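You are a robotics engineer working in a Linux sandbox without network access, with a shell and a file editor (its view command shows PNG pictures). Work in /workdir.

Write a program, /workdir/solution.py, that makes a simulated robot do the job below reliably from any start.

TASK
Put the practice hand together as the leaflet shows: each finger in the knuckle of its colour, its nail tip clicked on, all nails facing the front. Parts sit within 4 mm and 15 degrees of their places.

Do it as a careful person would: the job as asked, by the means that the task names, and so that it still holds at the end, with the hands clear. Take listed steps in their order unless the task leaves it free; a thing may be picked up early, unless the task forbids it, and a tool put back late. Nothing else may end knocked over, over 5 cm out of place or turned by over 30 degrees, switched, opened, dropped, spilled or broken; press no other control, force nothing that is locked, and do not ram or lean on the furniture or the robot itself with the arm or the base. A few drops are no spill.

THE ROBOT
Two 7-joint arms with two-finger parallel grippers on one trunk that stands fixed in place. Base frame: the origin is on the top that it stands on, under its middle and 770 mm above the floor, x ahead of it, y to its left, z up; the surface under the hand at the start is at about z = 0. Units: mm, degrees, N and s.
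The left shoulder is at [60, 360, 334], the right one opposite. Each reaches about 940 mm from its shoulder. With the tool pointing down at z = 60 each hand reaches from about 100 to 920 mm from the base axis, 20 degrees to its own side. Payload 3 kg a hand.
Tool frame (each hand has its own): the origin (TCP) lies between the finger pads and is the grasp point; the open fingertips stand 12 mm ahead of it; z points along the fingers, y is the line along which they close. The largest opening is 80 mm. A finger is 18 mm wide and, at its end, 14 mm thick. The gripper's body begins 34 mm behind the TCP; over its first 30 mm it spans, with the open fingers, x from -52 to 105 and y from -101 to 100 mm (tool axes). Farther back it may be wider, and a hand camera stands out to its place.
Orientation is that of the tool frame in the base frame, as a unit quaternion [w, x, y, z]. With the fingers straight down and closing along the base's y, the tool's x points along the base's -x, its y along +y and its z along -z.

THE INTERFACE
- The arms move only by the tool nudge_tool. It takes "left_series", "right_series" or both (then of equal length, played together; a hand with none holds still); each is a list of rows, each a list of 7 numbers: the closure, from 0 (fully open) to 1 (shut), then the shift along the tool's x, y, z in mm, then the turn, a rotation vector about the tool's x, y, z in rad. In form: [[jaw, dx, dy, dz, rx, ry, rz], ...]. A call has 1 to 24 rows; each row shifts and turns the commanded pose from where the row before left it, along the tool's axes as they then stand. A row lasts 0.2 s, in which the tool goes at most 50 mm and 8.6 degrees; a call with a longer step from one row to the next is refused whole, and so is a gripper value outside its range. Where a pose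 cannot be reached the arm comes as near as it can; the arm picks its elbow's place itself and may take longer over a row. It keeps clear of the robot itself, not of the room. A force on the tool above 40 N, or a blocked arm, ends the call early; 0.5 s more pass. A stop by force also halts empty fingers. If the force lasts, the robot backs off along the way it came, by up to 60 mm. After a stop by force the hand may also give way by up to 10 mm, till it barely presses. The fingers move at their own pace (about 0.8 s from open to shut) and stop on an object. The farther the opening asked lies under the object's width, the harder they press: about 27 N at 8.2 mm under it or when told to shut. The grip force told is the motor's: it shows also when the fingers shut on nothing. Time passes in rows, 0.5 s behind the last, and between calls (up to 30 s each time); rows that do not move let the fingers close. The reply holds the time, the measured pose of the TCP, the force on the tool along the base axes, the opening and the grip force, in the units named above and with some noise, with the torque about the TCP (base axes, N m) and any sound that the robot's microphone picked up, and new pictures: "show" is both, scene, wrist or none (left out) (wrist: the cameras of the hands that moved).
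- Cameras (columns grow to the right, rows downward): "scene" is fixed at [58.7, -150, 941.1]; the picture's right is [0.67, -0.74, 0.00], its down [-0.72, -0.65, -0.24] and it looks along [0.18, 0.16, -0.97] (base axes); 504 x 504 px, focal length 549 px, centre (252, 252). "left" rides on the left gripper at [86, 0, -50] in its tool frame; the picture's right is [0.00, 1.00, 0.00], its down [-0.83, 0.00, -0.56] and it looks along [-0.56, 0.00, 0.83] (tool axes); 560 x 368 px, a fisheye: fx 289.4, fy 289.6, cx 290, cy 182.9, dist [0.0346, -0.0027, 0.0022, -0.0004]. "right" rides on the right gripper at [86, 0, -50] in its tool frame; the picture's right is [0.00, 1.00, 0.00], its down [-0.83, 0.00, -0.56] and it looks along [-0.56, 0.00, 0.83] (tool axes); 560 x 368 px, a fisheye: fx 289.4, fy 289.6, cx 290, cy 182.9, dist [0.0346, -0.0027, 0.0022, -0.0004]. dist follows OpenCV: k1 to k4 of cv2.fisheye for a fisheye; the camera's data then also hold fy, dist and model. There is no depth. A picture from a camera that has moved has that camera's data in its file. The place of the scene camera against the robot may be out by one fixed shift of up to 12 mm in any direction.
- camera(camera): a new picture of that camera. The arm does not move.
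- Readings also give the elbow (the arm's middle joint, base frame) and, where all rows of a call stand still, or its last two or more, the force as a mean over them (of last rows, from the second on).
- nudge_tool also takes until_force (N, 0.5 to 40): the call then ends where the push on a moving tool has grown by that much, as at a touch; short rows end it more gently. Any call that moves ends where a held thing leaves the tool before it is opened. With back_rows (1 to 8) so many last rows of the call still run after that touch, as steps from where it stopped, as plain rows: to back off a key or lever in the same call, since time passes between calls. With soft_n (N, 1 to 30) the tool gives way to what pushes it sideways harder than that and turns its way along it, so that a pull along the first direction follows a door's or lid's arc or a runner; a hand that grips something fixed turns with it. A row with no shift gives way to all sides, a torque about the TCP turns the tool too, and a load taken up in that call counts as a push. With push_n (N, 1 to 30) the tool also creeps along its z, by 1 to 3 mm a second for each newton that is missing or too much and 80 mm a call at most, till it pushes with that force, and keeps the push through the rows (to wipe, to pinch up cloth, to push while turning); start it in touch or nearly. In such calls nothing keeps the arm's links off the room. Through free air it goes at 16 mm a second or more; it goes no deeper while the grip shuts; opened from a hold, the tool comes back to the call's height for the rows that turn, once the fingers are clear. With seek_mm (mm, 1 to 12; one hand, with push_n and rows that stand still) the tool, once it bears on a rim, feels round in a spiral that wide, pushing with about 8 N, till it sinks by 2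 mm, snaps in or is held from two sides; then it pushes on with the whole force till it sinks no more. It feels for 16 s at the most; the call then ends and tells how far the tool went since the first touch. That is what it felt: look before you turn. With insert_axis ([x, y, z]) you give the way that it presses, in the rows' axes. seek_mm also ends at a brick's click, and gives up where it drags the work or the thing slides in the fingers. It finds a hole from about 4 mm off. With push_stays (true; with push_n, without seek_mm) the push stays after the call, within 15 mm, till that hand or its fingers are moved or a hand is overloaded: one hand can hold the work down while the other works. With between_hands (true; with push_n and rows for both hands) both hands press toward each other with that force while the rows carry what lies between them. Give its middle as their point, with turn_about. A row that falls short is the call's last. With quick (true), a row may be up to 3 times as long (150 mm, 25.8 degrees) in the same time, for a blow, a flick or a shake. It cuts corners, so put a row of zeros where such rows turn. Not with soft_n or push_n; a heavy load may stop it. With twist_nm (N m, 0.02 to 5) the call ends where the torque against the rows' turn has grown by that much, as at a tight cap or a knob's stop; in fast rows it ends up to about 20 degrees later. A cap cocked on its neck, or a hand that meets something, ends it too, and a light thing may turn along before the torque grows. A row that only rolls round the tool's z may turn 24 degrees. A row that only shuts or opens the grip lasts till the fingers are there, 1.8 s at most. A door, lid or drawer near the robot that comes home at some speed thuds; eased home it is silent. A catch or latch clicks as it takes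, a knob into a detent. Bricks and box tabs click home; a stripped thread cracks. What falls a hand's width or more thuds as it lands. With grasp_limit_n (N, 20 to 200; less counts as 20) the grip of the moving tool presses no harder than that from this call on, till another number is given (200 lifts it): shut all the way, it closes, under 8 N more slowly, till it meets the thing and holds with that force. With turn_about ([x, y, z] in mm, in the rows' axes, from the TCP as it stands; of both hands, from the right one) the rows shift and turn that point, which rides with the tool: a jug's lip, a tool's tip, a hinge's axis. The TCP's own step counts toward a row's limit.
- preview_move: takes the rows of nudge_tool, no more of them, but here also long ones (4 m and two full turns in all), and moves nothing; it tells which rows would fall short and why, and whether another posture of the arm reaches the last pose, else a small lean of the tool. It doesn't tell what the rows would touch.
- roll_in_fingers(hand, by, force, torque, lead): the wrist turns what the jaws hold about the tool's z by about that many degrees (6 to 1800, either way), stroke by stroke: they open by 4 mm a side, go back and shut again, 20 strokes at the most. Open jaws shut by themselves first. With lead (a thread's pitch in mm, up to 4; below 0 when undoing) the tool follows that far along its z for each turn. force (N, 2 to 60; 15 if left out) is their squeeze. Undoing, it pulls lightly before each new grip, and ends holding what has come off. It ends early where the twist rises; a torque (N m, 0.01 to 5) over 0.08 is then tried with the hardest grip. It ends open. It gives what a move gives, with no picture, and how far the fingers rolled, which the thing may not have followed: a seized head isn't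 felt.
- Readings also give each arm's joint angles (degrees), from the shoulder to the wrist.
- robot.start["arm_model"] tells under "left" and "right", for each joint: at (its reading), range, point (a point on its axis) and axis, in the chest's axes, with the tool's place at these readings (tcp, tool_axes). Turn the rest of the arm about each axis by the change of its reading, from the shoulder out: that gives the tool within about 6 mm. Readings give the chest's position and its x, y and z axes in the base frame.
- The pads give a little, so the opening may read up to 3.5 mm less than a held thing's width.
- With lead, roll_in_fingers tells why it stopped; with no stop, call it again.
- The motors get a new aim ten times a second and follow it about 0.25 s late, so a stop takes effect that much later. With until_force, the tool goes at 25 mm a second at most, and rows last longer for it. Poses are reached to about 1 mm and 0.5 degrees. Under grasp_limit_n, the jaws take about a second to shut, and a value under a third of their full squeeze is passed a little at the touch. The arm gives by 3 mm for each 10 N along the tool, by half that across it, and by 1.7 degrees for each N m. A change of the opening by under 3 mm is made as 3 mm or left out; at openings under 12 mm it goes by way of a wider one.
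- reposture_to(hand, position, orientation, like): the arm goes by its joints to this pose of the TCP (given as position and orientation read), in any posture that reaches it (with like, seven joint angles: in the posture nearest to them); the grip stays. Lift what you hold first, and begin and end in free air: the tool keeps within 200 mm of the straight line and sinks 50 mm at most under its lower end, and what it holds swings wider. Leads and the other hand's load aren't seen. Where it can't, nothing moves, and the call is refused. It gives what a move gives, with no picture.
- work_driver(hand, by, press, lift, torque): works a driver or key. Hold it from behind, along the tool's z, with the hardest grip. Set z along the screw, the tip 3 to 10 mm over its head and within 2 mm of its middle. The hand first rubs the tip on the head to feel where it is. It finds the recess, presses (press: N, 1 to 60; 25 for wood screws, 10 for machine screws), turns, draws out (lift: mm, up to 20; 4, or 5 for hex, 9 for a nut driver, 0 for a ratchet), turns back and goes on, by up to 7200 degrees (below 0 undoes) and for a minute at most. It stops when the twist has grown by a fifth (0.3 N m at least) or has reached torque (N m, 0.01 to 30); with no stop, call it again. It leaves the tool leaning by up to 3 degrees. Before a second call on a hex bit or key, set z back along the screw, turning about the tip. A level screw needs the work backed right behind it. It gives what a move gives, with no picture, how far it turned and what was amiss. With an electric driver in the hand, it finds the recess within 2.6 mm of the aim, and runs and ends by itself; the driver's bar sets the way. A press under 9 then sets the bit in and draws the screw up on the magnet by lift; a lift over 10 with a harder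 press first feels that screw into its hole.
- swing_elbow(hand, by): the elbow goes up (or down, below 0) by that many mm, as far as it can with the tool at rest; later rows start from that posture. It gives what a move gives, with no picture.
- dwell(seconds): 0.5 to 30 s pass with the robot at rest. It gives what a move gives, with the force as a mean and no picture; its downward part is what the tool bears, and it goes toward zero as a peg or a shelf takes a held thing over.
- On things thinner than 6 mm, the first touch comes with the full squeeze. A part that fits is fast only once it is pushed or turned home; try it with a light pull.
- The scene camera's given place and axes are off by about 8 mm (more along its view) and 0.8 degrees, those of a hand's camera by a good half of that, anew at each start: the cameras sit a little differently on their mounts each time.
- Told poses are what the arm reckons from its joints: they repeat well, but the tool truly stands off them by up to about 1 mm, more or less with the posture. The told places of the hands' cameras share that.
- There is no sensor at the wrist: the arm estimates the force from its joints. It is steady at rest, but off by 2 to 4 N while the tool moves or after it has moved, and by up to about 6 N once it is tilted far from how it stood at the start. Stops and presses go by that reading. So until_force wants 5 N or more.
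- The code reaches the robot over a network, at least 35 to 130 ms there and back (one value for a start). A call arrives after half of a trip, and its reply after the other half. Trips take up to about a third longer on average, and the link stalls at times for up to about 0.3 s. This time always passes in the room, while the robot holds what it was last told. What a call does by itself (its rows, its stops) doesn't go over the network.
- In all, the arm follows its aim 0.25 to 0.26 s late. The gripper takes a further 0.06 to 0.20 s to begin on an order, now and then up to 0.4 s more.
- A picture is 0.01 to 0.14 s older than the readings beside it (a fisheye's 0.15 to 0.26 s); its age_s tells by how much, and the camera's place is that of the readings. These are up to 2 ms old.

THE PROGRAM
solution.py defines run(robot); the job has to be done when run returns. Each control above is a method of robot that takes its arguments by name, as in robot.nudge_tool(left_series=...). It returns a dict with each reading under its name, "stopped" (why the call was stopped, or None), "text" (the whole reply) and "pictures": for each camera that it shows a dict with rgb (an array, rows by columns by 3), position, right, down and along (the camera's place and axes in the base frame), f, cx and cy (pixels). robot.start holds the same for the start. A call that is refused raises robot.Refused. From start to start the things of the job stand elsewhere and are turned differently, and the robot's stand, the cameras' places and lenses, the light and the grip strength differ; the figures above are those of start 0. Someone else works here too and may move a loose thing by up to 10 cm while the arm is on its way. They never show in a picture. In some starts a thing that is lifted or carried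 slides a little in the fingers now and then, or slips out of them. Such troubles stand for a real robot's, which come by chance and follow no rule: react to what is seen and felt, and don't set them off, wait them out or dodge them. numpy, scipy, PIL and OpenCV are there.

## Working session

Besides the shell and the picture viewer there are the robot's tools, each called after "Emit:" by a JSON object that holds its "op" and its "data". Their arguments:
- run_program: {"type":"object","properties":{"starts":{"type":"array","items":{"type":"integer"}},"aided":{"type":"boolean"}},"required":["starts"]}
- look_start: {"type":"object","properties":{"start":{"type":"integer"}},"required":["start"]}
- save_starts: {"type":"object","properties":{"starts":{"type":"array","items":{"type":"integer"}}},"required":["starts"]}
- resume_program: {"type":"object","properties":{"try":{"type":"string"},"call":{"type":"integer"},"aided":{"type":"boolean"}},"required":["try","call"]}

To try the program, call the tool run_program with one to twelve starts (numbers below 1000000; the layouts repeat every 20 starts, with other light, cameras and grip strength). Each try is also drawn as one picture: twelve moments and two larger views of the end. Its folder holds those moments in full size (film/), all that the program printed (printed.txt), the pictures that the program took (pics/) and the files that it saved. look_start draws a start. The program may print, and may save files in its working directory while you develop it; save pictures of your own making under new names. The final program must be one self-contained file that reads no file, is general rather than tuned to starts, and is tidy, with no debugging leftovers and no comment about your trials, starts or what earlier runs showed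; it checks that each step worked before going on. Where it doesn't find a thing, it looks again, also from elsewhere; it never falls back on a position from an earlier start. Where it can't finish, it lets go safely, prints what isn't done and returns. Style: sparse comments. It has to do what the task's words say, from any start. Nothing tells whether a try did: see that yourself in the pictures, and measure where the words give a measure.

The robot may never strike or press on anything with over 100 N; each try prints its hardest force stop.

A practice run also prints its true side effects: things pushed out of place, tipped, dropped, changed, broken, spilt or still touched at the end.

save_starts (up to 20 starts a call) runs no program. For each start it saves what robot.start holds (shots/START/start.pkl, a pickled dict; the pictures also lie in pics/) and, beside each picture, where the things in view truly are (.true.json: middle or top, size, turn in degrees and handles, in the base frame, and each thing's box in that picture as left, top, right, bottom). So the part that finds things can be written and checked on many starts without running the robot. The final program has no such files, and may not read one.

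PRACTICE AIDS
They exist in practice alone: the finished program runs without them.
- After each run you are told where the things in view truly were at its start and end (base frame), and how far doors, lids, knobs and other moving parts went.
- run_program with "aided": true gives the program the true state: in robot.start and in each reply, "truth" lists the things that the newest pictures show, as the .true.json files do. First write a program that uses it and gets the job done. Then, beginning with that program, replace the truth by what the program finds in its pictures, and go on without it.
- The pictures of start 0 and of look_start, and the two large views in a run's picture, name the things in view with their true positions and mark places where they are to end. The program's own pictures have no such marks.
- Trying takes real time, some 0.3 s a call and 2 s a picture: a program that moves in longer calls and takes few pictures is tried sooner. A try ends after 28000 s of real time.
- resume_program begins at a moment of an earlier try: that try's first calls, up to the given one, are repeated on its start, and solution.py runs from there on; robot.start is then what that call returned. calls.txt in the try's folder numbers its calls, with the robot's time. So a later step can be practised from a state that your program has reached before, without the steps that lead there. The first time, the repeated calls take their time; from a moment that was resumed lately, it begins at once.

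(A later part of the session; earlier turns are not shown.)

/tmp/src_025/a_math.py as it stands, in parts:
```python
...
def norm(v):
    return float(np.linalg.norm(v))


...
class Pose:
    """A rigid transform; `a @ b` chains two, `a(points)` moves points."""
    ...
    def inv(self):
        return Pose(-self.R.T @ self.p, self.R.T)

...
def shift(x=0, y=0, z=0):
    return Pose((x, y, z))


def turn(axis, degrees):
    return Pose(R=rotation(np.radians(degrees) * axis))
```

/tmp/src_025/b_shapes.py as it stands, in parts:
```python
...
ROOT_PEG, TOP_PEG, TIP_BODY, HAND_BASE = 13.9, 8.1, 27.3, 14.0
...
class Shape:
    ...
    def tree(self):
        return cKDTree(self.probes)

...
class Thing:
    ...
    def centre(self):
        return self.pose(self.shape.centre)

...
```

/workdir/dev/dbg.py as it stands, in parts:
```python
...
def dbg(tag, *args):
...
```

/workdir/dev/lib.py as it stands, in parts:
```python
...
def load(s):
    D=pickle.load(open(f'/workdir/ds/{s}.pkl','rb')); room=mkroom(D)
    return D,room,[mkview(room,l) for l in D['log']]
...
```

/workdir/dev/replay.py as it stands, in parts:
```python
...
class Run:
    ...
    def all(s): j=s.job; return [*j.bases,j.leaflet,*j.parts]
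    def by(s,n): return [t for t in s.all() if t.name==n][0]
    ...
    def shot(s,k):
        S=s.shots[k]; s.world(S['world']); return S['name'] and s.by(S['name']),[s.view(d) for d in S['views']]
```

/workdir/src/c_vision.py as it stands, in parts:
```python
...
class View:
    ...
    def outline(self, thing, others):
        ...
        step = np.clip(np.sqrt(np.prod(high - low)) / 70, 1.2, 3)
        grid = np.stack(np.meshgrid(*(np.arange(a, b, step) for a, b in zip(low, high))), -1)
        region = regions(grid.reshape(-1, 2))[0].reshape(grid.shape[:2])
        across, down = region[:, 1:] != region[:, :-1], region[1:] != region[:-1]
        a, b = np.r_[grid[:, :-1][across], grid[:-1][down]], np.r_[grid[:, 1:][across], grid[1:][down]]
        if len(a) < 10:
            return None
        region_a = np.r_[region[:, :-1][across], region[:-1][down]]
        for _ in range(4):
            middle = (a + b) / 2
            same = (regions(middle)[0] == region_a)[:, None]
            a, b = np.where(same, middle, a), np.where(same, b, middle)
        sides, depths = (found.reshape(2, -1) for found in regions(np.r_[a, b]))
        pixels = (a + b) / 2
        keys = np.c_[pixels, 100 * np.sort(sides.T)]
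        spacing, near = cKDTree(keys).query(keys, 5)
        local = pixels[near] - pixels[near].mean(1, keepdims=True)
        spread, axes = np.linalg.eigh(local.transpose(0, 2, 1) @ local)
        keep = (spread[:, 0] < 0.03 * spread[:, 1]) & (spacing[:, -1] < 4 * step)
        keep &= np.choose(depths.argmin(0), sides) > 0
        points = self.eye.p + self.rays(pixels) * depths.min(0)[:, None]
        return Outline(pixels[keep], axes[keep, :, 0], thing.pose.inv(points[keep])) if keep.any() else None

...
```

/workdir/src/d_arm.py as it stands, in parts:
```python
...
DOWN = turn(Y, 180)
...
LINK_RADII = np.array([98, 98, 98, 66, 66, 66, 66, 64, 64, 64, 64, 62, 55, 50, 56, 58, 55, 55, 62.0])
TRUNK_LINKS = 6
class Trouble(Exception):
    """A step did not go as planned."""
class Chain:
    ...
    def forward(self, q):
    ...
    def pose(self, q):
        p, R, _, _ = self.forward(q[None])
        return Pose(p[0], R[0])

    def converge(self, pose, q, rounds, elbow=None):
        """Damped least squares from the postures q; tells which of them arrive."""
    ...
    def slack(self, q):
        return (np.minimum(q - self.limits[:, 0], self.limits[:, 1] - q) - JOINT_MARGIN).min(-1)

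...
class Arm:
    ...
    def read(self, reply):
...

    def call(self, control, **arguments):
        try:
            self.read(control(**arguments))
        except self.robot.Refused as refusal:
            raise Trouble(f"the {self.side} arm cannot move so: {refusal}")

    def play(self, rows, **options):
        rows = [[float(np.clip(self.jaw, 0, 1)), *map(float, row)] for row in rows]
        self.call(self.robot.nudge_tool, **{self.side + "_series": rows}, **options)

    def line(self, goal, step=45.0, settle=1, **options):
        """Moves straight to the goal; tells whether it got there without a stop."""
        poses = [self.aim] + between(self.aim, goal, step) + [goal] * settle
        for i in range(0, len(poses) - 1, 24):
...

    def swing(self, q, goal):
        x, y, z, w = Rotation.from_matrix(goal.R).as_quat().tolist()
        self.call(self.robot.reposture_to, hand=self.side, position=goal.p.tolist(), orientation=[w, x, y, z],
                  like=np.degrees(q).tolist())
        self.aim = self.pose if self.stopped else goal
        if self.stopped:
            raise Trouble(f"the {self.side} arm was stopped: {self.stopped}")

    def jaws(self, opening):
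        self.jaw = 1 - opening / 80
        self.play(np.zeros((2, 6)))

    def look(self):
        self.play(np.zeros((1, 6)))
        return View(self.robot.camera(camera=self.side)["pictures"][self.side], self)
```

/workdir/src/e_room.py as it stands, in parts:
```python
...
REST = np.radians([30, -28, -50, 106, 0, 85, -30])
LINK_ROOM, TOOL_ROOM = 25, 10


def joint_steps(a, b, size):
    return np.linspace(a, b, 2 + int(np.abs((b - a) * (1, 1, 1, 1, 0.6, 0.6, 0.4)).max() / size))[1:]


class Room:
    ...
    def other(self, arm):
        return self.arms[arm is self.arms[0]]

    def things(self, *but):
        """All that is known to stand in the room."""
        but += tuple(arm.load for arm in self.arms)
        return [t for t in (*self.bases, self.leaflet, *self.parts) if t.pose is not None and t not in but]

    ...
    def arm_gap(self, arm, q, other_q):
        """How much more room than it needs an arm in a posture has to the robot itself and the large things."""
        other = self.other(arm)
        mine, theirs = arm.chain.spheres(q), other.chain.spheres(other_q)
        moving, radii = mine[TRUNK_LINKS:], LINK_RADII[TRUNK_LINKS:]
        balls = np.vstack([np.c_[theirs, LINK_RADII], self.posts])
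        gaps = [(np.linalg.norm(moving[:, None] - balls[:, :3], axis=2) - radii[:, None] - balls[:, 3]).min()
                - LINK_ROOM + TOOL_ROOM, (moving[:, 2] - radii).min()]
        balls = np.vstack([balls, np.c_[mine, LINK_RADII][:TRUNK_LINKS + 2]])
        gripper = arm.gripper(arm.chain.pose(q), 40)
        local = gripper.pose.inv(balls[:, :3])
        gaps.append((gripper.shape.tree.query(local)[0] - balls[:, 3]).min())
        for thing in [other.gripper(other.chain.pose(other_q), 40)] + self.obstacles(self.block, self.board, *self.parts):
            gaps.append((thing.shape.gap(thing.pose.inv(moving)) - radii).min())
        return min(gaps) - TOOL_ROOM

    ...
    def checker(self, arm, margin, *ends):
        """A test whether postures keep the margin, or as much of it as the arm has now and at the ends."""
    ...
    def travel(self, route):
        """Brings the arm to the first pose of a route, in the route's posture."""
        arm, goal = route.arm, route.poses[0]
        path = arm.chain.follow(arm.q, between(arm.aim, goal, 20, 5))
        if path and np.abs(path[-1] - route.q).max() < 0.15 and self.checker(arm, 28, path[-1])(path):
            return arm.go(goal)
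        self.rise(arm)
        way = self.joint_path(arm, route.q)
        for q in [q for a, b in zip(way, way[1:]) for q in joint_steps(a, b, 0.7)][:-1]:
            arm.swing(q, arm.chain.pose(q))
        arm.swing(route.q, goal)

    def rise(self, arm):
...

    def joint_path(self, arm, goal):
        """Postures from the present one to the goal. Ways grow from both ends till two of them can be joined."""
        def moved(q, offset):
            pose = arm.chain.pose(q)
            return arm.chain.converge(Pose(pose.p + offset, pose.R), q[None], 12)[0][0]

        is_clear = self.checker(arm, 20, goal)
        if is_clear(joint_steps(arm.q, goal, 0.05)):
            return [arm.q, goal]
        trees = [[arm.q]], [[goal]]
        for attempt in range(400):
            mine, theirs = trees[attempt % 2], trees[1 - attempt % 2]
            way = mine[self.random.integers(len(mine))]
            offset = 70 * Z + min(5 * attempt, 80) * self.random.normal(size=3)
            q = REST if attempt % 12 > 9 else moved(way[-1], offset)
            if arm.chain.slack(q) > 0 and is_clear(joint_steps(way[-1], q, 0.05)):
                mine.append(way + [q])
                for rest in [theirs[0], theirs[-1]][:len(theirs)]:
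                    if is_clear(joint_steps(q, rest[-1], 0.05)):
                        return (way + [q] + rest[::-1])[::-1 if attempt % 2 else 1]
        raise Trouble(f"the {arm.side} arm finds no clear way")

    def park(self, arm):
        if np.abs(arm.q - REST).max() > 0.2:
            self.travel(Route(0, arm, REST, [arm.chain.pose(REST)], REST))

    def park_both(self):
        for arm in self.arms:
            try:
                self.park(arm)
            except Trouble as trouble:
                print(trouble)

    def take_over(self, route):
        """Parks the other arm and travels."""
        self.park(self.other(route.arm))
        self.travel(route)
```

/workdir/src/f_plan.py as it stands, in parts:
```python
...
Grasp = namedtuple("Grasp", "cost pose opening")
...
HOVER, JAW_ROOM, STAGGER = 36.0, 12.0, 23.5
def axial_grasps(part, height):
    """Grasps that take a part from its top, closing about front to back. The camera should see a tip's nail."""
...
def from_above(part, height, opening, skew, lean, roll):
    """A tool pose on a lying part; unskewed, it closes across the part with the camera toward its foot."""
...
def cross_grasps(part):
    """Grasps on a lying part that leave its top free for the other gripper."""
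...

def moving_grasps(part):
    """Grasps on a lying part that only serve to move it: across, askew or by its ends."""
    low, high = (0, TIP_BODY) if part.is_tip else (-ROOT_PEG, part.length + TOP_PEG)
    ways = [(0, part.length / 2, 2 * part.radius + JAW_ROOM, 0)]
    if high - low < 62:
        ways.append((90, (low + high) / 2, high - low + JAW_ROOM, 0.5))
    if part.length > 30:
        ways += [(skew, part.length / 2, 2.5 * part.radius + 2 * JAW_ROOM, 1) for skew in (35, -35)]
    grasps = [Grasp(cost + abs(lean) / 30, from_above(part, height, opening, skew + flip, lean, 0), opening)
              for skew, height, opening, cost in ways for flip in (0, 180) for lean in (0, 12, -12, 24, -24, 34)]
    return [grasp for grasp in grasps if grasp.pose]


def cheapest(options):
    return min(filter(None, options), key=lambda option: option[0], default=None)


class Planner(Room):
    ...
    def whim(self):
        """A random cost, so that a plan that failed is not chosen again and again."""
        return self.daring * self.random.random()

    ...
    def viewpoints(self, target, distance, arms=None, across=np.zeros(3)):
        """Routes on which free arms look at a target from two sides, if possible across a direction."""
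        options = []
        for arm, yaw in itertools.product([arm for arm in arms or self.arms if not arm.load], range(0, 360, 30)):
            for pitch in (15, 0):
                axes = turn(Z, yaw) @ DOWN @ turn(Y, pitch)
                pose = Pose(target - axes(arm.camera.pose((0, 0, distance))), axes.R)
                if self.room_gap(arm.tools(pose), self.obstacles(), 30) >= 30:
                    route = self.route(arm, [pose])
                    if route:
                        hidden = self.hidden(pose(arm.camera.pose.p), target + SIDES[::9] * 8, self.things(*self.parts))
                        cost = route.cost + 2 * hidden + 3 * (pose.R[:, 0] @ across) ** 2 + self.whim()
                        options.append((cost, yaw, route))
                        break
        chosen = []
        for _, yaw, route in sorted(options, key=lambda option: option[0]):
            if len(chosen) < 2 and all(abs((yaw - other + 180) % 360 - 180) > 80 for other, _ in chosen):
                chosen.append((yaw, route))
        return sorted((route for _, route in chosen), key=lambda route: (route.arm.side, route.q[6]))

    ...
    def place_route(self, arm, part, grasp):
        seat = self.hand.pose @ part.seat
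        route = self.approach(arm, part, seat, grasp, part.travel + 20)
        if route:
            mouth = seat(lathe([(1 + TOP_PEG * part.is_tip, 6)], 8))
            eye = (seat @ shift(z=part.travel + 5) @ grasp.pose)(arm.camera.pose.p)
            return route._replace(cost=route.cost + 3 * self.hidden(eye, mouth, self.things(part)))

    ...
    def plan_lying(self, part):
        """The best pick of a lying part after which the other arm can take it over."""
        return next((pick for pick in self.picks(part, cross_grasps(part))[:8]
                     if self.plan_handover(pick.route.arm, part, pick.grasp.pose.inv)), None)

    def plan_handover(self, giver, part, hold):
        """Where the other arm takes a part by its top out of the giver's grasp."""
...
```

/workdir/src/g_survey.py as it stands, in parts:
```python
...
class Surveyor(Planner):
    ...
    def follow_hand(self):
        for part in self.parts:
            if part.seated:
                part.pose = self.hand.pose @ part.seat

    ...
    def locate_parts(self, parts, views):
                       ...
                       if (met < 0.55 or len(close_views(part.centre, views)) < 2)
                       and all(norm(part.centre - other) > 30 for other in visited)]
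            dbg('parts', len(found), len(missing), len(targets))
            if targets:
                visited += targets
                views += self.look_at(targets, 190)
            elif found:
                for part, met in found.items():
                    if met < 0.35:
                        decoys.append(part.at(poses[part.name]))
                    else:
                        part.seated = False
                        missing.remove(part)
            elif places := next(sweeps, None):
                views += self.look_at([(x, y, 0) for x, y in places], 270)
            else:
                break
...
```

```bash
cd /workdir && python3 - <<'EOF'
import re
def sub(f,a,b):
    s=open(f).read(); assert s.count(a)==1,(f,a,s.count(a)); open(f,'w').write(s.replace(a,b))
sub('src/d_arm.py','''    def swing(self, q, goal):
        x, y, z, w = Rotation.from_matrix(goal.R).as_quat().tolist()
        self.call(self.robot.reposture_to, hand=self.side, position=goal.p.tolist(), orientation=[w, x, y, z],
                  like=np.degrees(q).tolist())
        self.aim = self.pose if self.stopped else goal
        if self.stopped:
            raise Trouble(f"the {self.side} arm was stopped: {self.stopped}")
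''','''    def swing(self, q, goal):
        """Moves by the joints, in halves where the whole is refused; tells whether it ends in the posture q."""
        x, y, z, w = Rotation.from_matrix(goal.R).as_quat().tolist()
        dbg('  swing', np.degrees(q).round(), np.degrees(q - self.q).round())
        try:
            self.read(self.robot.reposture_to(hand=self.side, position=goal.p.tolist(), orientation=[w, x, y, z],
                                              like=np.degrees(q).tolist()))
        except self.robot.Refused as refusal:
            dbg('  !refused', np.degrees(q).round(), np.degrees(q - self.q).round())
            if np.abs(q - self.q).max() < 0.25:
                raise Trouble(f"the {self.side} arm cannot move so: {refusal}")
            half = (self.q + q) / 2
            return self.swing(half, self.chain.pose(half)) and self.swing(q, goal)
        self.aim = self.pose if self.stopped else goal
        if self.stopped:
            raise Trouble(f"the {self.side} arm was stopped: {self.stopped}")
        dbg('  swung' if np.abs(q - self.q).max() < 0.35 else '  !wild', np.degrees(self.q - q).round())
        return np.abs(q - self.q).max() < 0.5
''')
sub('src/d_arm.py','''    def call(self, control, **arguments):
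        try:
            self.read(control(**arguments))
        except self.robot.Refused as refusal:
            raise Trouble(f"the {self.side} arm cannot move so: {refusal}")

    def play(self, rows, **options):
        rows = [[float(np.clip(self.jaw, 0, 1)), *map(float, row)] for row in rows]
        self.call(self.robot.nudge_tool, **{self.side + "_series": rows}, **options)
''','''    def play(self, rows, **options):
        rows = [[float(np.clip(self.jaw, 0, 1)), *map(float, row)] for row in rows]
        try:
            self.read(self.robot.nudge_tool(**{self.side + "_series": rows}, **options))
        except self.robot.Refused as refusal:
            raise Trouble(f"the {self.side} arm cannot move so: {refusal}")
''')
sub('src/e_room.py','''LINK_ROOM, TOOL_ROOM = 25, 10
''','''LINK_ROOM, TOOL_ROOM = 25, 10
FREE_SPACE = np.array([(-230, -725, -10), (760, 725, 900)])
''')
sub('src/e_room.py','''        """How much more room than it needs an arm in a posture has to the robot itself and the large things."""''',
'''        """How much more room than it needs an arm in a posture has to the robot itself and the tall things."""''')
sub('src/e_room.py','''        gaps = [(np.linalg.norm(moving[:, None] - balls[:, :3], axis=2) - radii[:, None] - balls[:, 3]).min()
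                - LINK_ROOM + TOOL_ROOM, (moving[:, 2] - radii).min()]
        balls = np.vstack([balls, np.c_[mine, LINK_RADII][:TRUNK_LINKS + 2]])
        gripper = arm.gripper(arm.chain.pose(q), 40)
        local = gripper.pose.inv(balls[:, :3])
        gaps.append((gripper.shape.tree.query(local)[0] - balls[:, 3]).min())
''','''        avoided = np.vstack([balls + (0, 0, 0, LINK_ROOM - TOOL_ROOM),
                             *(np.r_[part.centre, part.shape.radius] for part in self.parts if part.seated and part.pose)])
        gaps = [(np.linalg.norm(moving[:, None] - avoided[:, :3], axis=2) - radii[:, None] - avoided[:, 3]).min()]
        balls = np.vstack([balls, np.c_[mine, LINK_RADII][:TRUNK_LINKS + 2]])
        gripper = arm.gripper(arm.chain.pose(q), 40)
        gaps.append((gripper.shape.tree.query(gripper.pose.inv(balls[:, :3]))[0] - balls[:, 3]).min())
        bounds = np.vstack([moving - radii[:, None], moving + radii[:, None],
                            gripper.pose(gripper.shape.corners) * (1, 1, 0) + 400 * Z])
        gaps.append(np.minimum(bounds - FREE_SPACE[0], FREE_SPACE[1] - bounds).min())
''')
EOF
```

```text
(no output)
```

```bash
cd /workdir && cat > dev/sub.py <<'EOF'
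def sub(f,a,b):
    f='/workdir/src/'+f if '/' not in f else f
    s=open(f).read(); assert s.count(a)==1,(f,a[:60],s.count(a)); open(f,'w').write(s.replace(a,b))
EOF
cd dev && python3 - <<'EOF'
from sub import sub
sub('e_room.py','FREE_SPACE = np.array([(-230, -725, -10), (760, 725, 900)])','FREE_SPACE = np.array([770, 725, 900])')
sub('e_room.py','''        bounds = np.vstack([moving - radii[:, None], moving + radii[:, None],
                            gripper.pose(gripper.shape.corners) * (1, 1, 0) + 400 * Z])
        gaps.append(np.minimum(bounds - FREE_SPACE[0], FREE_SPACE[1] - bounds).min())
''','''        reach = np.vstack([np.abs(moving) + radii[:, None], np.abs(gripper.pose(gripper.shape.corners))])
        gaps += [(FREE_SPACE - reach).min(), (moving[:, 2] - radii).min()]
''')
sub('e_room.py','''        way = self.joint_path(arm, route.q)
        for q in [q for a, b in zip(way, way[1:]) for q in joint_steps(a, b, 0.7)][:-1]:
            arm.swing(q, arm.chain.pose(q))
        arm.swing(route.q, goal)
''','''        for _ in range(4):
            way = self.joint_path(arm, route.q)
            steps = [q for a, b in zip(way, way[1:]) for q in joint_steps(a, b, 0.7)]
            if all(arm.swing(q, arm.chain.pose(q)) for q in steps[:-1]) and arm.swing(route.q, goal):
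                return
        raise Trouble(f"the {arm.side} arm does not take the posture asked")
''')
sub('e_room.py','''        is_clear = self.checker(arm, 20, goal)
        if is_clear(joint_steps(arm.q, goal, 0.05)):
            return [arm.q, goal]
''','''        def joined(a, b):
            return is_clear(joint_steps(a, b, 0.05))

        def shortened(way):
            skip = next(i for i in range(len(way) - 1, 0, -1) if i == 1 or joined(way[0], way[i]))
            return way[:1] + (shortened(way[skip:]) if skip < len(way) - 1 else way[skip:])

        is_clear = self.checker(arm, 20, goal)
        if joined(arm.q, goal):
            return [arm.q, goal]
''')
sub('e_room.py','''            if arm.chain.slack(q) > 0 and is_clear(joint_steps(way[-1], q, 0.05)):
                mine.append(way + [q])
                for rest in [theirs[0], theirs[-1]][:len(theirs)]:
                    if is_clear(joint_steps(q, rest[-1], 0.05)):
                        return (way + [q] + rest[::-1])[::-1 if attempt % 2 else 1]
''','''            if arm.chain.slack(q) > 0 and joined(way[-1], q):
                mine.append(way + [q])
                for rest in [theirs[0], theirs[-1]][:len(theirs)]:
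                    if joined(q, rest[-1]):
                        return shortened((way + [q] + rest[::-1])[::-1 if attempt % 2 else 1])
''')
sub('f_plan.py','''            for pitch in (15, 0):
                axes = turn(Z, yaw) @ DOWN @ turn(Y, pitch)
                pose = Pose(target - axes(arm.camera.pose((0, 0, distance))), axes.R)
''','''            for farther, pitch in ((0, 15), (0, 0), (30, 15), (30, 0), (60, 0)):
                axes = turn(Z, yaw) @ DOWN @ turn(Y, pitch)
                pose = Pose(target - axes(arm.camera.pose((0, 0, distance + farther))), axes.R)
''')
sub('f_plan.py','''                        cost = route.cost + 2 * hidden + 3 * (pose.R[:, 0] @ across) ** 2 + self.whim()
''','''                        cost = route.cost + 2 * hidden + 3 * (pose.R[:, 0] @ across) ** 2 + farther / 20 + self.whim()
''')
sub('g_survey.py','if met < 0.35:','if met < 0.45:')
EOF
cat > t74.py <<'EOF'
from t65 import *
for n,k in (('028_start25',46),('028_start25',48),('028_start25',50),('028_start30',87)):
    r=Run(n); j=r.job; r.shot(k); arm=[a for a in j.arms if a.load][0]; o=j.other(arm); p=arm.load
    route=j.place_route(arm,p,Grasp(0,arm.hold.inv,2*p.radius+JAW_ROOM))
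    print(n,k,'goal',np.degrees(route.q).round(),route.poses[0].p.round(),route.poses[0].R[:,2],'cost %.1f'%route.cost)
    for start in (arm.q,REST):
      arm.q=start; arm.pose=arm.aim=arm.chain.pose(start)
      for rep in range(3):
        t=time.time()
        try: way=j.joint_path(arm,route.q)
        except Trouble as e: print(e,time.time()-t); continue
        qs=[arm.q]+[q for a,b in zip(way,way[1:]) for q in joint_steps(a,b,.7)]
        print('    way',len(way),'%.1fs'%(time.time()-t),[arm.chain.pose(q).p.round().astype(int).tolist() for q in qs])
EOF
python3 t74.py
```

```text
028_start25 46 goal [ -11.  -44.   67.  159. -116.  -24. -183.] [228. -65. 187.] [ 0.5   0.2  -0.84] cost 2.3
    way 3 0.2s [[638, 16, 677], [589, 161, 642], [588, 83, 659], [389, 151, 560], [228, -65, 187]]
    way 3 0.4s [[638, 16, 677], [612, 14, 623], [401, 141, 505], [187, -66, 138], [228, -65, 187]]
    way 4 0.8s [[638, 16, 677], [600, -31, 657], [538, -79, 606], [514, -45, 570], [373, 93, 466], [204, -41, 156], [228, -65, 187]]
    way 3 0.5s [[488, -574, 553], [555, -420, 593], [478, -118, 505], [237, -117, 196], [228, -65, 187]]
    way 3 3.0s [[488, -574, 553], [547, -360, 622], [421, -24, 512], [187, -77, 159], [228, -65, 187]]
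    way 4 2.7s [[488, -574, 553], [573, -462, 513], [549, -201, 387], [285, -146, 148], [182, -77, 118], [228, -65, 187]]
028_start25 48 goal [ -10.  -44.   67.  159. -117.  -23. -182.] [228. -65. 187.] [ 0.5   0.21 -0.84] cost 2.3
    way 3 1.8s [[386, -619, 600], [503, -459, 648], [474, -123, 531], [227, -110, 188], [228, -65, 187]]
    way 4 2.3s [[386, -619, 600], [488, -574, 553], [531, -415, 677], [473, -110, 717], [326, 135, 465], [174, 26, 106], [228, -65, 187]]
    way 4 7.8s [[386, -619, 600], [627, -437, 618], [647, -341, 528], [597, -148, 484], [411, 25, 345], [182, -77, 118], [228, -65, 187]]
    way 4 12.6s [[488, -574, 553], [515, -451, 567], [540, -275, 609], [422, -4, 482], [205, -59, 158], [228, -65, 187]]
the right arm finds no clear way 7.316418409347534
the right arm finds no clear way 13.177409410476685
028_start25 50 goal [ -10.  -44.   67.  159. -117.  -23. -183.] [228. -65. 187.] [ 0.5   0.21 -0.84] cost 2.3
    way 3 0.5s [[486, -117, 508], [374, -45, 738], [330, 86, 518], [228, -65, 187]]
    way 3 1.2s [[486, -117, 508], [371, 2, 722], [327, 103, 504], [228, -65, 187]]
    way 3 1.1s [[486, -117, 508], [347, 12, 350], [205, -41, 156], [228, -65, 187]]
    way 3 0.6s [[488, -574, 553], [555, -420, 593], [479, -119, 504], [238, -117, 196], [228, -65, 187]]
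    way 3 1.6s [[488, -574, 553], [543, -431, 616], [506, -169, 633], [353, 38, 436], [183, -62, 157], [228, -65, 187]]
    way 3 0.9s [[488, -574, 553], [545, -437, 607], [521, -185, 618], [378, 22, 429], [197, -62, 158], [228, -65, 187]]
028_start30 87 goal [ 20. -18.  63. 157. 134. -11. -70.] [239.  60. 198.] [ 0.44 -0.32 -0.84] cost 3.3
    way 3 0.7s [[266, -117, 320], [199, 86, 248], [239, 60, 198]]
    way 3 0.2s [[266, -117, 320], [229, 33, 236], [239, 60, 198]]
    way 3 0.9s [[266, -117, 320], [209, -58, 259], [198, 59, 149], [239, 60, 198]]
    way 3 0.3s [[487, 574, 553], [568, 191, 589], [460, -6, 461], [238, 61, 246], [239, 60, 198]]
    way 3 0.3s [[487, 574, 553], [566, 193, 595], [455, 1, 471], [228, 73, 256], [239, 60, 198]]
    way 3 0.4s [[487, 574, 553], [571, 245, 599], [516, 1, 535], [384, -89, 376], [208, -5, 223], [239, 60, 198]]
```

```bash
cd /workdir/dev && cat > t75.py <<'EOF'
from t65 import *
import json
# place-route costs for thumb and thumb tip in all layouts, true poses
r=Run('028_start25'); j=r.job; r.shot(0)
def truth(n):
    return {t['name']:t for t in json.load(open(f'/workdir/shots/{n}/pics/000_scene.true.json'))}
for n in range(20):
    T=truth(n)
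    if 'practice hand' not in T: print(n,'no hand'); continue
    h=T['practice hand']; j.hand.pose=shift(*h['centre'][:2])@turn(Z,h['yaw'])
    for nm,b in (('finger block',j.block),('nail tip board',j.board)):
        b.pose=shift(*T[nm]['centre'][:2])@turn(Z,T[nm]['yaw']) if nm in T else None
    l=T.get('practice hand leaflet'); j.leaflet.pose=l and shift(*l['centre'][:2])@turn(Z,l['yaw'])@shift(y=-96)
    for p in j.parts: p.pose=None; p.seated=False
    for p in j.fingers[:4]: p.seated=True
    j.follow_hand(); out=[]
    for p in (j.fingers[4],j.tips[4]):
        if p.is_tip:
            for x in j.fingers+j.tips[:4]: x.seated=True
            j.follow_hand()
        for arm in j.arms:
            rs=[(g,j.place_route(arm,p,g)) for g in axial_grasps(p,p.top_hold)]; rs=[(x.cost+g.cost,x) for g,x in rs if x]
            b=cheapest(rs)
            out.append('%d %s'%(len(rs),'%.1f J4 %.0f J5 %.0f J6 %.0f'%(b[0],*np.degrees(b[1].q[3:6])) if b else '-'))
    print(n,h['centre'][:2],h['yaw'],' | '.join(out),flush=True)
EOF
python3 t75.py
```

```text
Traceback (most recent call last):
  File "/workdir/dev/t75.py", line 8, in <module>
    T=truth(n)
  File "/workdir/dev/t75.py", line 6, in truth
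    return {t['name']:t for t in json.load(open(f'/workdir/shots/{n}/pics/000_scene.true.json'))}
            ~^^^^^^^^
TypeError: string indices must be integers, not 'str'
```

```bash
cd /workdir/dev && sed -i "s|json.load(open(f'/workdir/shots/{n}/pics/000_scene.true.json'))}|json.load(open(f'/workdir/shots/{n}/pics/000_scene.true.json'))['things']}|" t75.py && python3 t75.py
```

```text
0 [256.0, 20.0] -91.0 10 3.4 J4 157 J5 -145 J6 -19 | 10 0.6 J4 104 J5 -9 J6 90 | 10 2.7 J4 156 J5 155 J6 -21 | 10 1.1 J4 100 J5 -9 J6 93
1 [244.0, -8.0] -105.0 10 1.8 J4 166 J5 73 J6 68 | 10 0.2 J4 108 J5 -4 J6 90 | 10 1.7 J4 166 J5 68 J6 69 | 10 0.7 J4 104 J5 -4 J6 93
2 [274.0, 33.0] -82.0 10 2.2 J4 162 J5 138 J6 -15 | 9 0.6 J4 103 J5 -13 J6 89 | 9 3.0 J4 161 J5 -143 J6 -19 | 9 1.3 J4 98 J5 -25 J6 96
3 [243.0, 23.0] -126.0 10 0.7 J4 160 J5 36 J6 54 | 10 0.2 J4 101 J5 4 J6 92 | 10 0.8 J4 160 J5 19 J6 52 | 10 0.4 J4 97 J5 4 J6 95
4 [335.0, 29.0] -117.0 10 0.7 J4 150 J5 53 J6 64 | 10 0.2 J4 86 J5 -3 J6 98 | 10 0.7 J4 148 J5 59 J6 76 | 10 0.7 J4 81 J5 -3 J6 101
5 [315.0, -30.0] 22.0 7 1.2 J4 138 J5 -39 J6 62 | 10 2.4 J4 159 J5 -117 J6 -24 | 7 1.0 J4 136 J5 -38 J6 65 | 10 2.6 J4 152 J5 -153 J6 -20
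6 [260.0, -5.0] -175.0 10 0.3 J4 124 J5 24 J6 77 | 10 0.3 J4 120 J5 20 J6 81 | 10 0.2 J4 122 J5 23 J6 80 | 10 0.2 J4 117 J5 19 J6 84
7 [230.0, -21.0] -105.0 10 1.8 J4 167 J5 74 J6 65 | 10 0.2 J4 112 J5 -4 J6 89 | 10 1.7 J4 167 J5 69 J6 67 | 10 0.7 J4 108 J5 -4 J6 92
8 [271.0, -33.0] -93.0 10 1.6 J4 166 J5 77 J6 55 | 9 0.6 J4 114 J5 -10 J6 87 | 10 1.6 J4 166 J5 74 J6 59 | 9 1.1 J4 110 J5 -10 J6 90
9 [298.0, -32.0] -77.0 10 1.2 J4 169 J5 78 J6 38 | 10 0.7 J4 118 J5 -17 J6 83 | 10 1.8 J4 152 J5 149 J6 -13 | 10 1.4 J4 115 J5 -9 J6 84
10 [321.0, 0.0] -36.0 10 3.3 J4 150 J5 145 J6 -24 | 8 1.1 J4 134 J5 -33 J6 67 | 10 1.7 J4 155 J5 -148 J6 -13 | 8 0.9 J4 132 J5 -32 J6 71
11 [282.0, 3.0] -135.0 10 0.6 J4 146 J5 43 J6 64 | 10 0.2 J4 101 J5 5 J6 92 | 10 0.5 J4 144 J5 44 J6 70 | 10 0.3 J4 97 J5 5 J6 95
12 [244.0, 12.0] -161.0 10 0.4 J4 137 J5 30 J6 71 | 10 0.3 J4 114 J5 16 J6 85 | 10 0.3 J4 135 J5 29 J6 75 | 10 0.1 J4 110 J5 15 J6 88
13 [285.0, -8.0] -132.0 10 0.6 J4 146 J5 45 J6 63 | 10 0.2 J4 103 J5 3 J6 92 | 10 0.5 J4 144 J5 46 J6 68 | 10 0.5 J4 99 J5 3 J6 95
14 [271.0, -7.0] -37.0 8 2.3 J4 156 J5 -143 J6 -13 | 6 2.8 J4 132 J5 -54 J6 90 | 7 1.9 J4 162 J5 -119 J6 -21 | 4 3.8 J4 130 J5 -53 J6 93
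15 [266.0, -24.0] -101.0 10 1.4 J4 164 J5 70 J6 55 | 10 0.3 J4 110 J5 -7 J6 89 | 10 1.6 J4 164 J5 72 J6 67 | 10 0.8 J4 106 J5 -7 J6 92
16 [300.0, -34.0] -78.0 10 1.2 J4 168 J5 80 J6 41 | 10 0.7 J4 117 J5 -17 J6 83 | 10 1.6 J4 169 J5 74 J6 45 | 10 1.4 J4 114 J5 -8 J6 85
17 [277.0, 11.0] -77.0 10 2.8 J4 156 J5 -145 J6 -25 | 10 0.7 J4 110 J5 -15 J6 86 | 10 2.0 J4 162 J5 139 J6 -15 | 10 1.4 J4 105 J5 -26 J6 93
18 [264.0, -2.0] -79.0 10 2.7 J4 155 J5 -145 J6 -25 | 9 0.7 J4 112 J5 -14 J6 86 | 10 1.9 J4 161 J5 141 J6 -14 | 9 1.4 J4 108 J5 -24 J6 92
19 [307.0, -30.0] -108.0 10 0.8 J4 154 J5 66 J6 60 | 10 0.3 J4 105 J5 -7 J6 90 | 10 0.8 J4 153 J5 68 J6 70 | 10 0.8 J4 102 J5 -7 J6 93
```

```bash
cd /workdir/dev && python3 - <<'EOF'
from sub import sub
sub('e_room.py','''            offset = 70 * Z + min(5 * attempt, 80) * self.random.normal(size=3)
            q = REST if attempt % 12 > 9 else moved(way[-1], offset)
''','''            if attempt % 6 < 4:
                offset = 70 * Z + min(5 * attempt, 80) * self.random.normal(size=3)
                q = moved(way[-1], np.maximum(offset, (-200, -200, 0)))
            else:
                q = np.where(self.random.random(7) < 0.5, way[-1], REST if attempt % 12 > 9 else theirs[0][0])
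''')
sub('f_plan.py','''        return next((pick for pick in self.picks(part, cross_grasps(part))[:8]
                     if self.plan_handover(pick.route.arm, part, pick.grasp.pose.inv)), None)
''','''        def first(arm):
            for pick in [pick for pick in picks if pick.route.arm is arm][:4]:
                handover = self.plan_handover(arm, part, pick.grasp.pose.inv)
                if handover:
                    return pick._replace(cost=pick.cost + handover.cost)

        picks = self.picks(part, cross_grasps(part))
        return cheapest(map(first, self.arms))
''')
EOF
python3 t74.py
```

```text
028_start25 46 goal [ -11.  -44.   67.  159. -116.  -24. -183.] [228. -65. 187.] [ 0.5   0.2  -0.84] cost 2.3
    way 4 1.6s [[638, 16, 677], [560, -102, 578], [447, -247, 533], [542, -197, 554], [446, 26, 506], [224, -58, 187], [228, -65, 187]]
    way 3 0.9s [[638, 16, 677], [638, 105, 625], [658, 143, 607], [615, 151, 686], [461, 206, 679], [303, 195, 460], [228, -65, 187]]
    way 4 1.6s [[638, 16, 677], [666, -80, 695], [617, -216, 648], [495, -347, 555], [428, -198, 586], [385, -74, 489], [334, 64, 431], [255, 72, 285], [228, -65, 187]]
    way 3 0.4s [[488, -574, 553], [577, -384, 590], [490, -52, 458], [183, -57, 162], [228, -65, 187]]
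    way 5 1.1s [[488, -574, 553], [473, -521, 599], [560, -550, 554], [406, -262, 422], [441, -138, 640], [355, 73, 772], [212, 237, 813], [208, 224, 458], [228, -65, 187]]
    way 3 1.2s [[488, -574, 553], [577, -384, 590], [490, -52, 458], [183, -57, 162], [228, -65, 187]]
028_start25 48 goal [ -10.  -44.   67.  159. -117.  -23. -182.] [228. -65. 187.] [ 0.5   0.21 -0.84] cost 2.3
    way 3 0.6s [[386, -619, 600], [486, -300, 670], [362, 24, 606], [124, 146, 403], [156, 95, 271], [228, -65, 187]]
    way 3 0.6s [[386, -619, 600], [489, -283, 662], [343, 47, 591], [72, 152, 390], [130, 99, 267], [228, -65, 187]]
    way 4 2.2s [[386, -619, 600], [399, -434, 598], [359, -253, 605], [271, -73, 516], [267, 149, 440], [212, 237, 813], [209, 223, 458], [228, -65, 187]]
    way 3 0.4s [[488, -574, 553], [545, -328, 618], [480, -76, 577], [352, 60, 400], [258, 65, 272], [228, -65, 187]]
    way 3 0.5s [[488, -574, 553], [554, -415, 597], [470, -109, 508], [230, -117, 196], [228, -65, 187]]
    way 3 0.5s [[488, -574, 553], [545, -328, 618], [480, -76, 577], [352, 60, 400], [258, 65, 272], [228, -65, 187]]
028_start25 50 goal [ -10.  -44.   67.  159. -117.  -23. -183.] [228. -65. 187.] [ 0.5   0.21 -0.84] cost 2.3
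    way 3 0.6s [[486, -117, 508], [417, 83, 677], [333, 134, 473], [228, -65, 187]]
    way 3 4.1s [[486, -117, 508], [397, 18, 449], [352, 60, 401], [258, 65, 273], [228, -65, 187]]
    way 3 0.7s [[486, -117, 508], [242, -114, 187], [228, -65, 187]]
    way 3 0.6s [[488, -574, 553], [554, -409, 590], [468, -106, 496], [225, -118, 187], [228, -65, 187]]
    way 3 1.4s [[488, -574, 553], [544, -329, 619], [480, -76, 579], [352, 60, 401], [258, 65, 273], [228, -65, 187]]
    way 3 1.6s [[488, -574, 553], [559, -433, 563], [500, -152, 468], [249, -128, 187], [228, -65, 187]]
028_start30 87 goal [ 20. -18.  63. 157. 134. -11. -70.] [239.  60. 198.] [ 0.44 -0.32 -0.84] cost 3.3
    way 3 1.8s [[266, -117, 320], [209, 43, 226], [239, 60, 198]]
    way 3 1.5s [[266, -117, 320], [231, -111, 288], [192, -103, 245], [239, 60, 198]]
    way 3 0.2s [[266, -117, 320], [230, 61, 249], [239, 60, 198]]
    way 3 0.4s [[487, 574, 553], [548, 207, 573], [429, 44, 442], [232, 154, 234], [249, 111, 231], [239, 60, 198]]
    way 3 0.9s [[487, 574, 553], [541, 191, 555], [427, 13, 406], [258, 123, 198], [239, 60, 198]]
    way 3 0.5s [[487, 574, 553], [557, 196, 571], [447, 11, 436], [247, 100, 228], [239, 60, 198]]
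```

```bash
cd /workdir/dev && python3 - <<'EOF'
import re
s=open('../src/e_room.py').read()
a=s.index('    def joint_path(self'); b=s.index('    def park(self')
s=s[:a]+'''    def joint_path(self, arm, goal):
        """Postures from the present one to the goal: the direct way, else the shortest of a few detours."""
        def joined(a, b):
            return is_clear(joint_steps(a, b, 0.05))

        def shortened(way):
            skip = next(i for i in range(len(way) - 1, 0, -1) if i == 1 or joined(way[0], way[i]))
            return way[:1] + (shortened(way[skip:]) if skip < len(way) - 1 else way[skip:])

        def length(way):
            steps = np.vstack([way[0], *(joint_steps(a, b, 0.1) for a, b in zip(way, way[1:]))])
            return np.linalg.norm(np.diff(np.c_[steps, arm.chain.forward(steps)[0] / 150], axis=0), axis=1).sum()

        is_clear = self.checker(arm, 20, goal)
        if joined(arm.q, goal):
            return [arm.q, goal]
        ways = [shortened(way) for way in itertools.islice(self.detours(arm, goal, joined), 5)]
        if not ways:
            raise Trouble(f"the {arm.side} arm finds no clear way")
        return min(ways, key=length)

    def detours(self, arm, goal, joined):
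        """Grows ways at random from the present posture and from the goal; yields those that meet."""
        trees = [[arm.q]], [[goal]]
        for attempt in range(400):
            mine, theirs = trees[attempt % 2], trees[1 - attempt % 2]
            way = mine[self.random.integers(len(mine))]
            if attempt % 6 < 4:
                pose = arm.chain.pose(way[-1])
                pose.p += np.maximum(70 * Z + min(5 * attempt, 80) * self.random.normal(size=3), (-200, -200, 0))
                q = arm.chain.converge(pose, way[-1][None], 12)[0][0]
            else:
                q = np.where(self.random.random(7) < 0.5, way[-1], REST if attempt % 12 > 9 else theirs[0][0])
            if arm.chain.slack(q) > 0 and joined(way[-1], q):
                mine.append(way + [q])
                rest = next((rest for rest in [theirs[0], theirs[-1]][:len(theirs)] if joined(q, rest[-1])), None)
                if rest:
                    yield (way + [q] + rest[::-1])[::-1 if attempt % 2 else 1]

'''+s[b:]
open('../src/e_room.py','w').write(s)
EOF
python3 t74.py
```

```text
028_start25 46 goal [ -11.  -44.   67.  159. -116.  -24. -183.] [228. -65. 187.] [ 0.5   0.2  -0.84] cost 2.3
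    way 4 4.6s [[638, 16, 677], [560, -102, 578], [447, -247, 533], [542, -197, 554], [446, 26, 506], [224, -58, 187], [228, -65, 187]]
    way 3 5.7s [[638, 16, 677], [664, -21, 601], [480, 110, 494], [183, -57, 162], [206, -61, 173], [228, -65, 187]]
    way 3 3.5s [[638, 16, 677], [601, 29, 677], [470, 84, 602], [351, 59, 402], [259, 64, 273], [228, -65, 187]]
    way 3 1.8s [[488, -574, 553], [568, -322, 574], [517, -74, 495], [362, 57, 340], [249, 66, 257], [228, -65, 187]]
    way 3 2.3s [[488, -574, 553], [544, -329, 620], [478, -76, 581], [351, 59, 402], [259, 64, 273], [228, -65, 187]]
    way 3 2.3s [[488, -574, 553], [568, -322, 574], [517, -74, 495], [362, 57, 340], [249, 66, 257], [228, -65, 187]]
028_start25 48 goal [ -10.  -44.   67.  159. -117.  -23. -182.] [228. -65. 187.] [ 0.5   0.21 -0.84] cost 2.3
    way 3 2.3s [[386, -619, 600], [486, -300, 670], [362, 24, 606], [124, 146, 403], [156, 95, 271], [228, -65, 187]]
    way 3 1.3s [[386, -619, 600], [499, -279, 648], [357, 54, 563], [76, 154, 370], [127, 98, 261], [228, -65, 187]]
    way 3 1.7s [[386, -619, 600], [496, -361, 662], [473, -86, 592], [352, 60, 400], [258, 65, 272], [228, -65, 187]]
    way 3 1.7s [[488, -574, 553], [545, -328, 618], [480, -76, 577], [352, 60, 400], [258, 65, 272], [228, -65, 187]]
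    way 3 8.7s [[488, -574, 553], [545, -328, 618], [480, -76, 577], [352, 60, 400], [258, 65, 272], [228, -65, 187]]
    way 4 1.8s [[488, -574, 553], [391, -399, 594], [475, -267, 613], [429, -27, 438], [185, -57, 162], [228, -65, 187]]
028_start25 50 goal [ -10.  -44.   67.  159. -117.  -23. -183.] [228. -65. 187.] [ 0.5   0.21 -0.84] cost 2.3
    way 3 2.4s [[486, -117, 508], [417, 83, 677], [333, 134, 473], [228, -65, 187]]
    way 3 2.6s [[486, -117, 508], [367, 8, 386], [236, 27, 229], [228, -65, 187]]
    way 3 2.8s [[486, -117, 508], [410, 18, 403], [362, 58, 341], [249, 66, 257], [228, -65, 187]]
    way 3 3.5s [[488, -574, 553], [554, -359, 618], [430, -14, 525], [181, -26, 187], [228, -65, 187]]
    way 3 2.1s [[488, -574, 553], [568, -322, 574], [517, -74, 495], [362, 58, 341], [249, 66, 257], [228, -65, 187]]
    way 3 1.9s [[488, -574, 553], [544, -329, 619], [480, -76, 579], [352, 60, 401], [258, 65, 273], [228, -65, 187]]
028_start30 87 goal [ 20. -18.  63. 157. 134. -11. -70.] [239.  60. 198.] [ 0.44 -0.32 -0.84] cost 3.3
    way 3 2.2s [[266, -117, 320], [209, 43, 226], [239, 60, 198]]
    way 3 0.9s [[266, -117, 320], [249, 65, 260], [246, 59, 235], [239, 60, 198]]
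    way 3 1.6s [[266, -117, 320], [220, 119, 227], [239, 60, 198]]
    way 3 1.1s [[487, 574, 553], [573, 197, 597], [471, 2, 475], [239, 58, 259], [239, 60, 198]]
    way 3 1.4s [[487, 574, 553], [574, 178, 596], [461, -35, 467], [227, 24, 250], [239, 60, 198]]
    way 4 1.9s [[487, 574, 553], [517, 557, 503], [488, 121, 623], [200, -163, 714], [-125, -224, 755], [86, -248, 413], [239, 60, 198]]
```

```bash
cd /workdir/dev && python3 - <<'EOF'
from sub import sub
sub('e_room.py','gaps += [(FREE_SPACE - reach).min(), (moving[:, 2] - radii).min()]','gaps += [(FREE_SPACE - reach).min(), (moving[:, 2] - radii).min(), gripper.pose.p[0] - 80]')
s=open('../src/f_plan.py').read()
a=s.index('def moving_grasps'); b=s.index('def cheapest')
s=s[:a]+'''def moving_grasps(part):
    """Grasps on a lying part that only serve to move it: across or askew at any height, or by its ends."""
    low, high = (0, TIP_BODY) if part.is_tip else (-ROOT_PEG, part.length + TOP_PEG)
    ways = [(skew, part.length / 2 + off * (part.length / 2 + 3), 2 * part.radius + JAW_ROOM + 0.5 * abs(skew),
             abs(skew) / 30 + abs(off)) for skew in (0, 15, -15, 30, -30) for off in (0, -0.6, 0.6, -1, 1)]
    if high - low < 62:
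        ways.append((90, (low + high) / 2, high - low + JAW_ROOM, 0.5))
    grasps = [Grasp(cost + abs(lean) / 30, from_above(part, height, opening, skew + flip, lean, 0), opening)
              for skew, height, opening, cost in ways for flip in (0, 180) for lean in (0, 12, -12, 22, -22, 32)]
    return sorted((grasp for grasp in grasps if grasp.pose), key=lambda grasp: grasp.cost)


'''+s[b:]
open('../src/f_plan.py','w').write(s)
EOF
cat > t76.py <<'EOF'
from t65 import *
def show(n,k,name):
    r=Run(n); j=r.job; r.shot(k); p=r.by(name)
    for a in j.arms: a.load=None
    g=moving_grasps(p); t=time.time(); pk=j.picks(p,g)
    print(n,k,name,p.centre.round(),p.pose.R[:,2],len(g),len(pk),'%.0fs'%(time.time()-t))
    for x in pk[:5]: print('     %.2f %.2f'%(x.cost,x.grasp.cost),x.route.arm.side,x.grasp.pose.p,x.grasp.pose.R[:,1],x.grasp.opening)
for k in (37,39,41): show('028_start37',k,'thumb finger')
show('028_start28',0,'thumb finger')
show('028_start25',0,'thumb finger')
r=Run('028_start36'); ks=[k for k,S in enumerate(r.shots) if S['tag']=='survey']; print(ks)
for k in ks[2:]: show('028_start36',k,'index nail tip')
EOF
python3 t76.py
```

```text
028_start37 37 thumb finger [174. 296.  10.] [-0.99  0.16 -0.  ] 312 3 11s
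     4.03 1.73 right [-1.64  5.38 -5.27] [0.96 0.29 0.  ] 32.2
     4.15 2.23 right [-1.08  5.55 -5.19] [0.92 0.28 0.26] 39.7
     4.69 2.73 right [-0.56  5.71 -4.97] [0.83 0.25 0.5 ] 47.2
028_start37 39 thumb finger [174. 296.  10.] [-0.99  0.16 -0.01] 312 3 11s
     4.00 1.73 right [-1.58  5.39 -5.27] [0.96 0.28 0.  ] 32.2
     4.14 2.23 right [-1.02  5.56 -5.19] [0.93 0.27 0.26] 39.7
     4.69 2.73 right [-0.5   5.71 -4.97] [0.83 0.24 0.5 ] 47.2
028_start37 41 thumb finger [173. 296.  10.] [-0.99  0.15 -0.  ] 312 2 10s
     4.21 2.23 right [ 0.13  5.65 -5.19] [0.96 0.08 0.26] 39.7
     4.74 2.73 right [ 0.68  5.69 -4.97] [0.86 0.07 0.5 ] 47.2
028_start28 0 thumb finger [211. 363.   9.] [0.02 1.   0.  ] 312 1 9s
     3.40 1.23 right [0.68 6.02 9.6 ] [-0.  0. -1.] 59.0
028_start25 0 thumb finger [239. 355.  11.] [-0.19  0.98  0.  ] 312 18 9s
     3.31 2.07 right [ 5.01 -4.11  9.15] [0.72 0.48 0.5 ] 47.2
     3.48 1.73 right [ 4.04 -4.07 10.53] [-0.72 -0.48 -0.5 ] 47.2
     3.71 2.67 right [ 5.01 -4.11 -0.15] [0.72 0.48 0.5 ] 47.2
     3.97 1.40 right [ 2.95 -3.59 11.65] [-0.72 -0.48 -0.5 ] 47.2
     4.03 2.00 right [ 2.95 -3.59  2.35] [-0.72 -0.48 -0.5 ] 47.2
[0, 86, 117, 119, 122]Traceback (most recent call last):
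  File "/workdir/dev/t76.py", line 12, in <module>
    for k in ks[2:]: show('028_start36',k,'index nail tip')
                     ~~~~^^^^^^^^^^^^^^^^^^^^^^^^^^^^^^^^^^
  File "/workdir/dev/t76.py", line 5, in show
    g=moving_grasps(p); t=time.time(); pk=j.picks(p,g)
  File "/workdir/src/f_plan.py", line 48, in moving_grasps
    grasps = [Grasp(cost + abs(lean) / 30, from_above(part, height, opening, skew + flip, lean, 0), opening)
                                           ~~~~~~~~~~^^^^^^^^^^^^^^^^^^^^^^^^^^^^^^^^^^^^^^^^^^^^^
  File "/workdir/src/f_plan.py", line 24, in from_above
    down = unit(-part.pose.R[2] * (1, 1, 0))
                 ^^^^^^^^^^^
AttributeError: 'NoneType' object has no attribute 'R'
```

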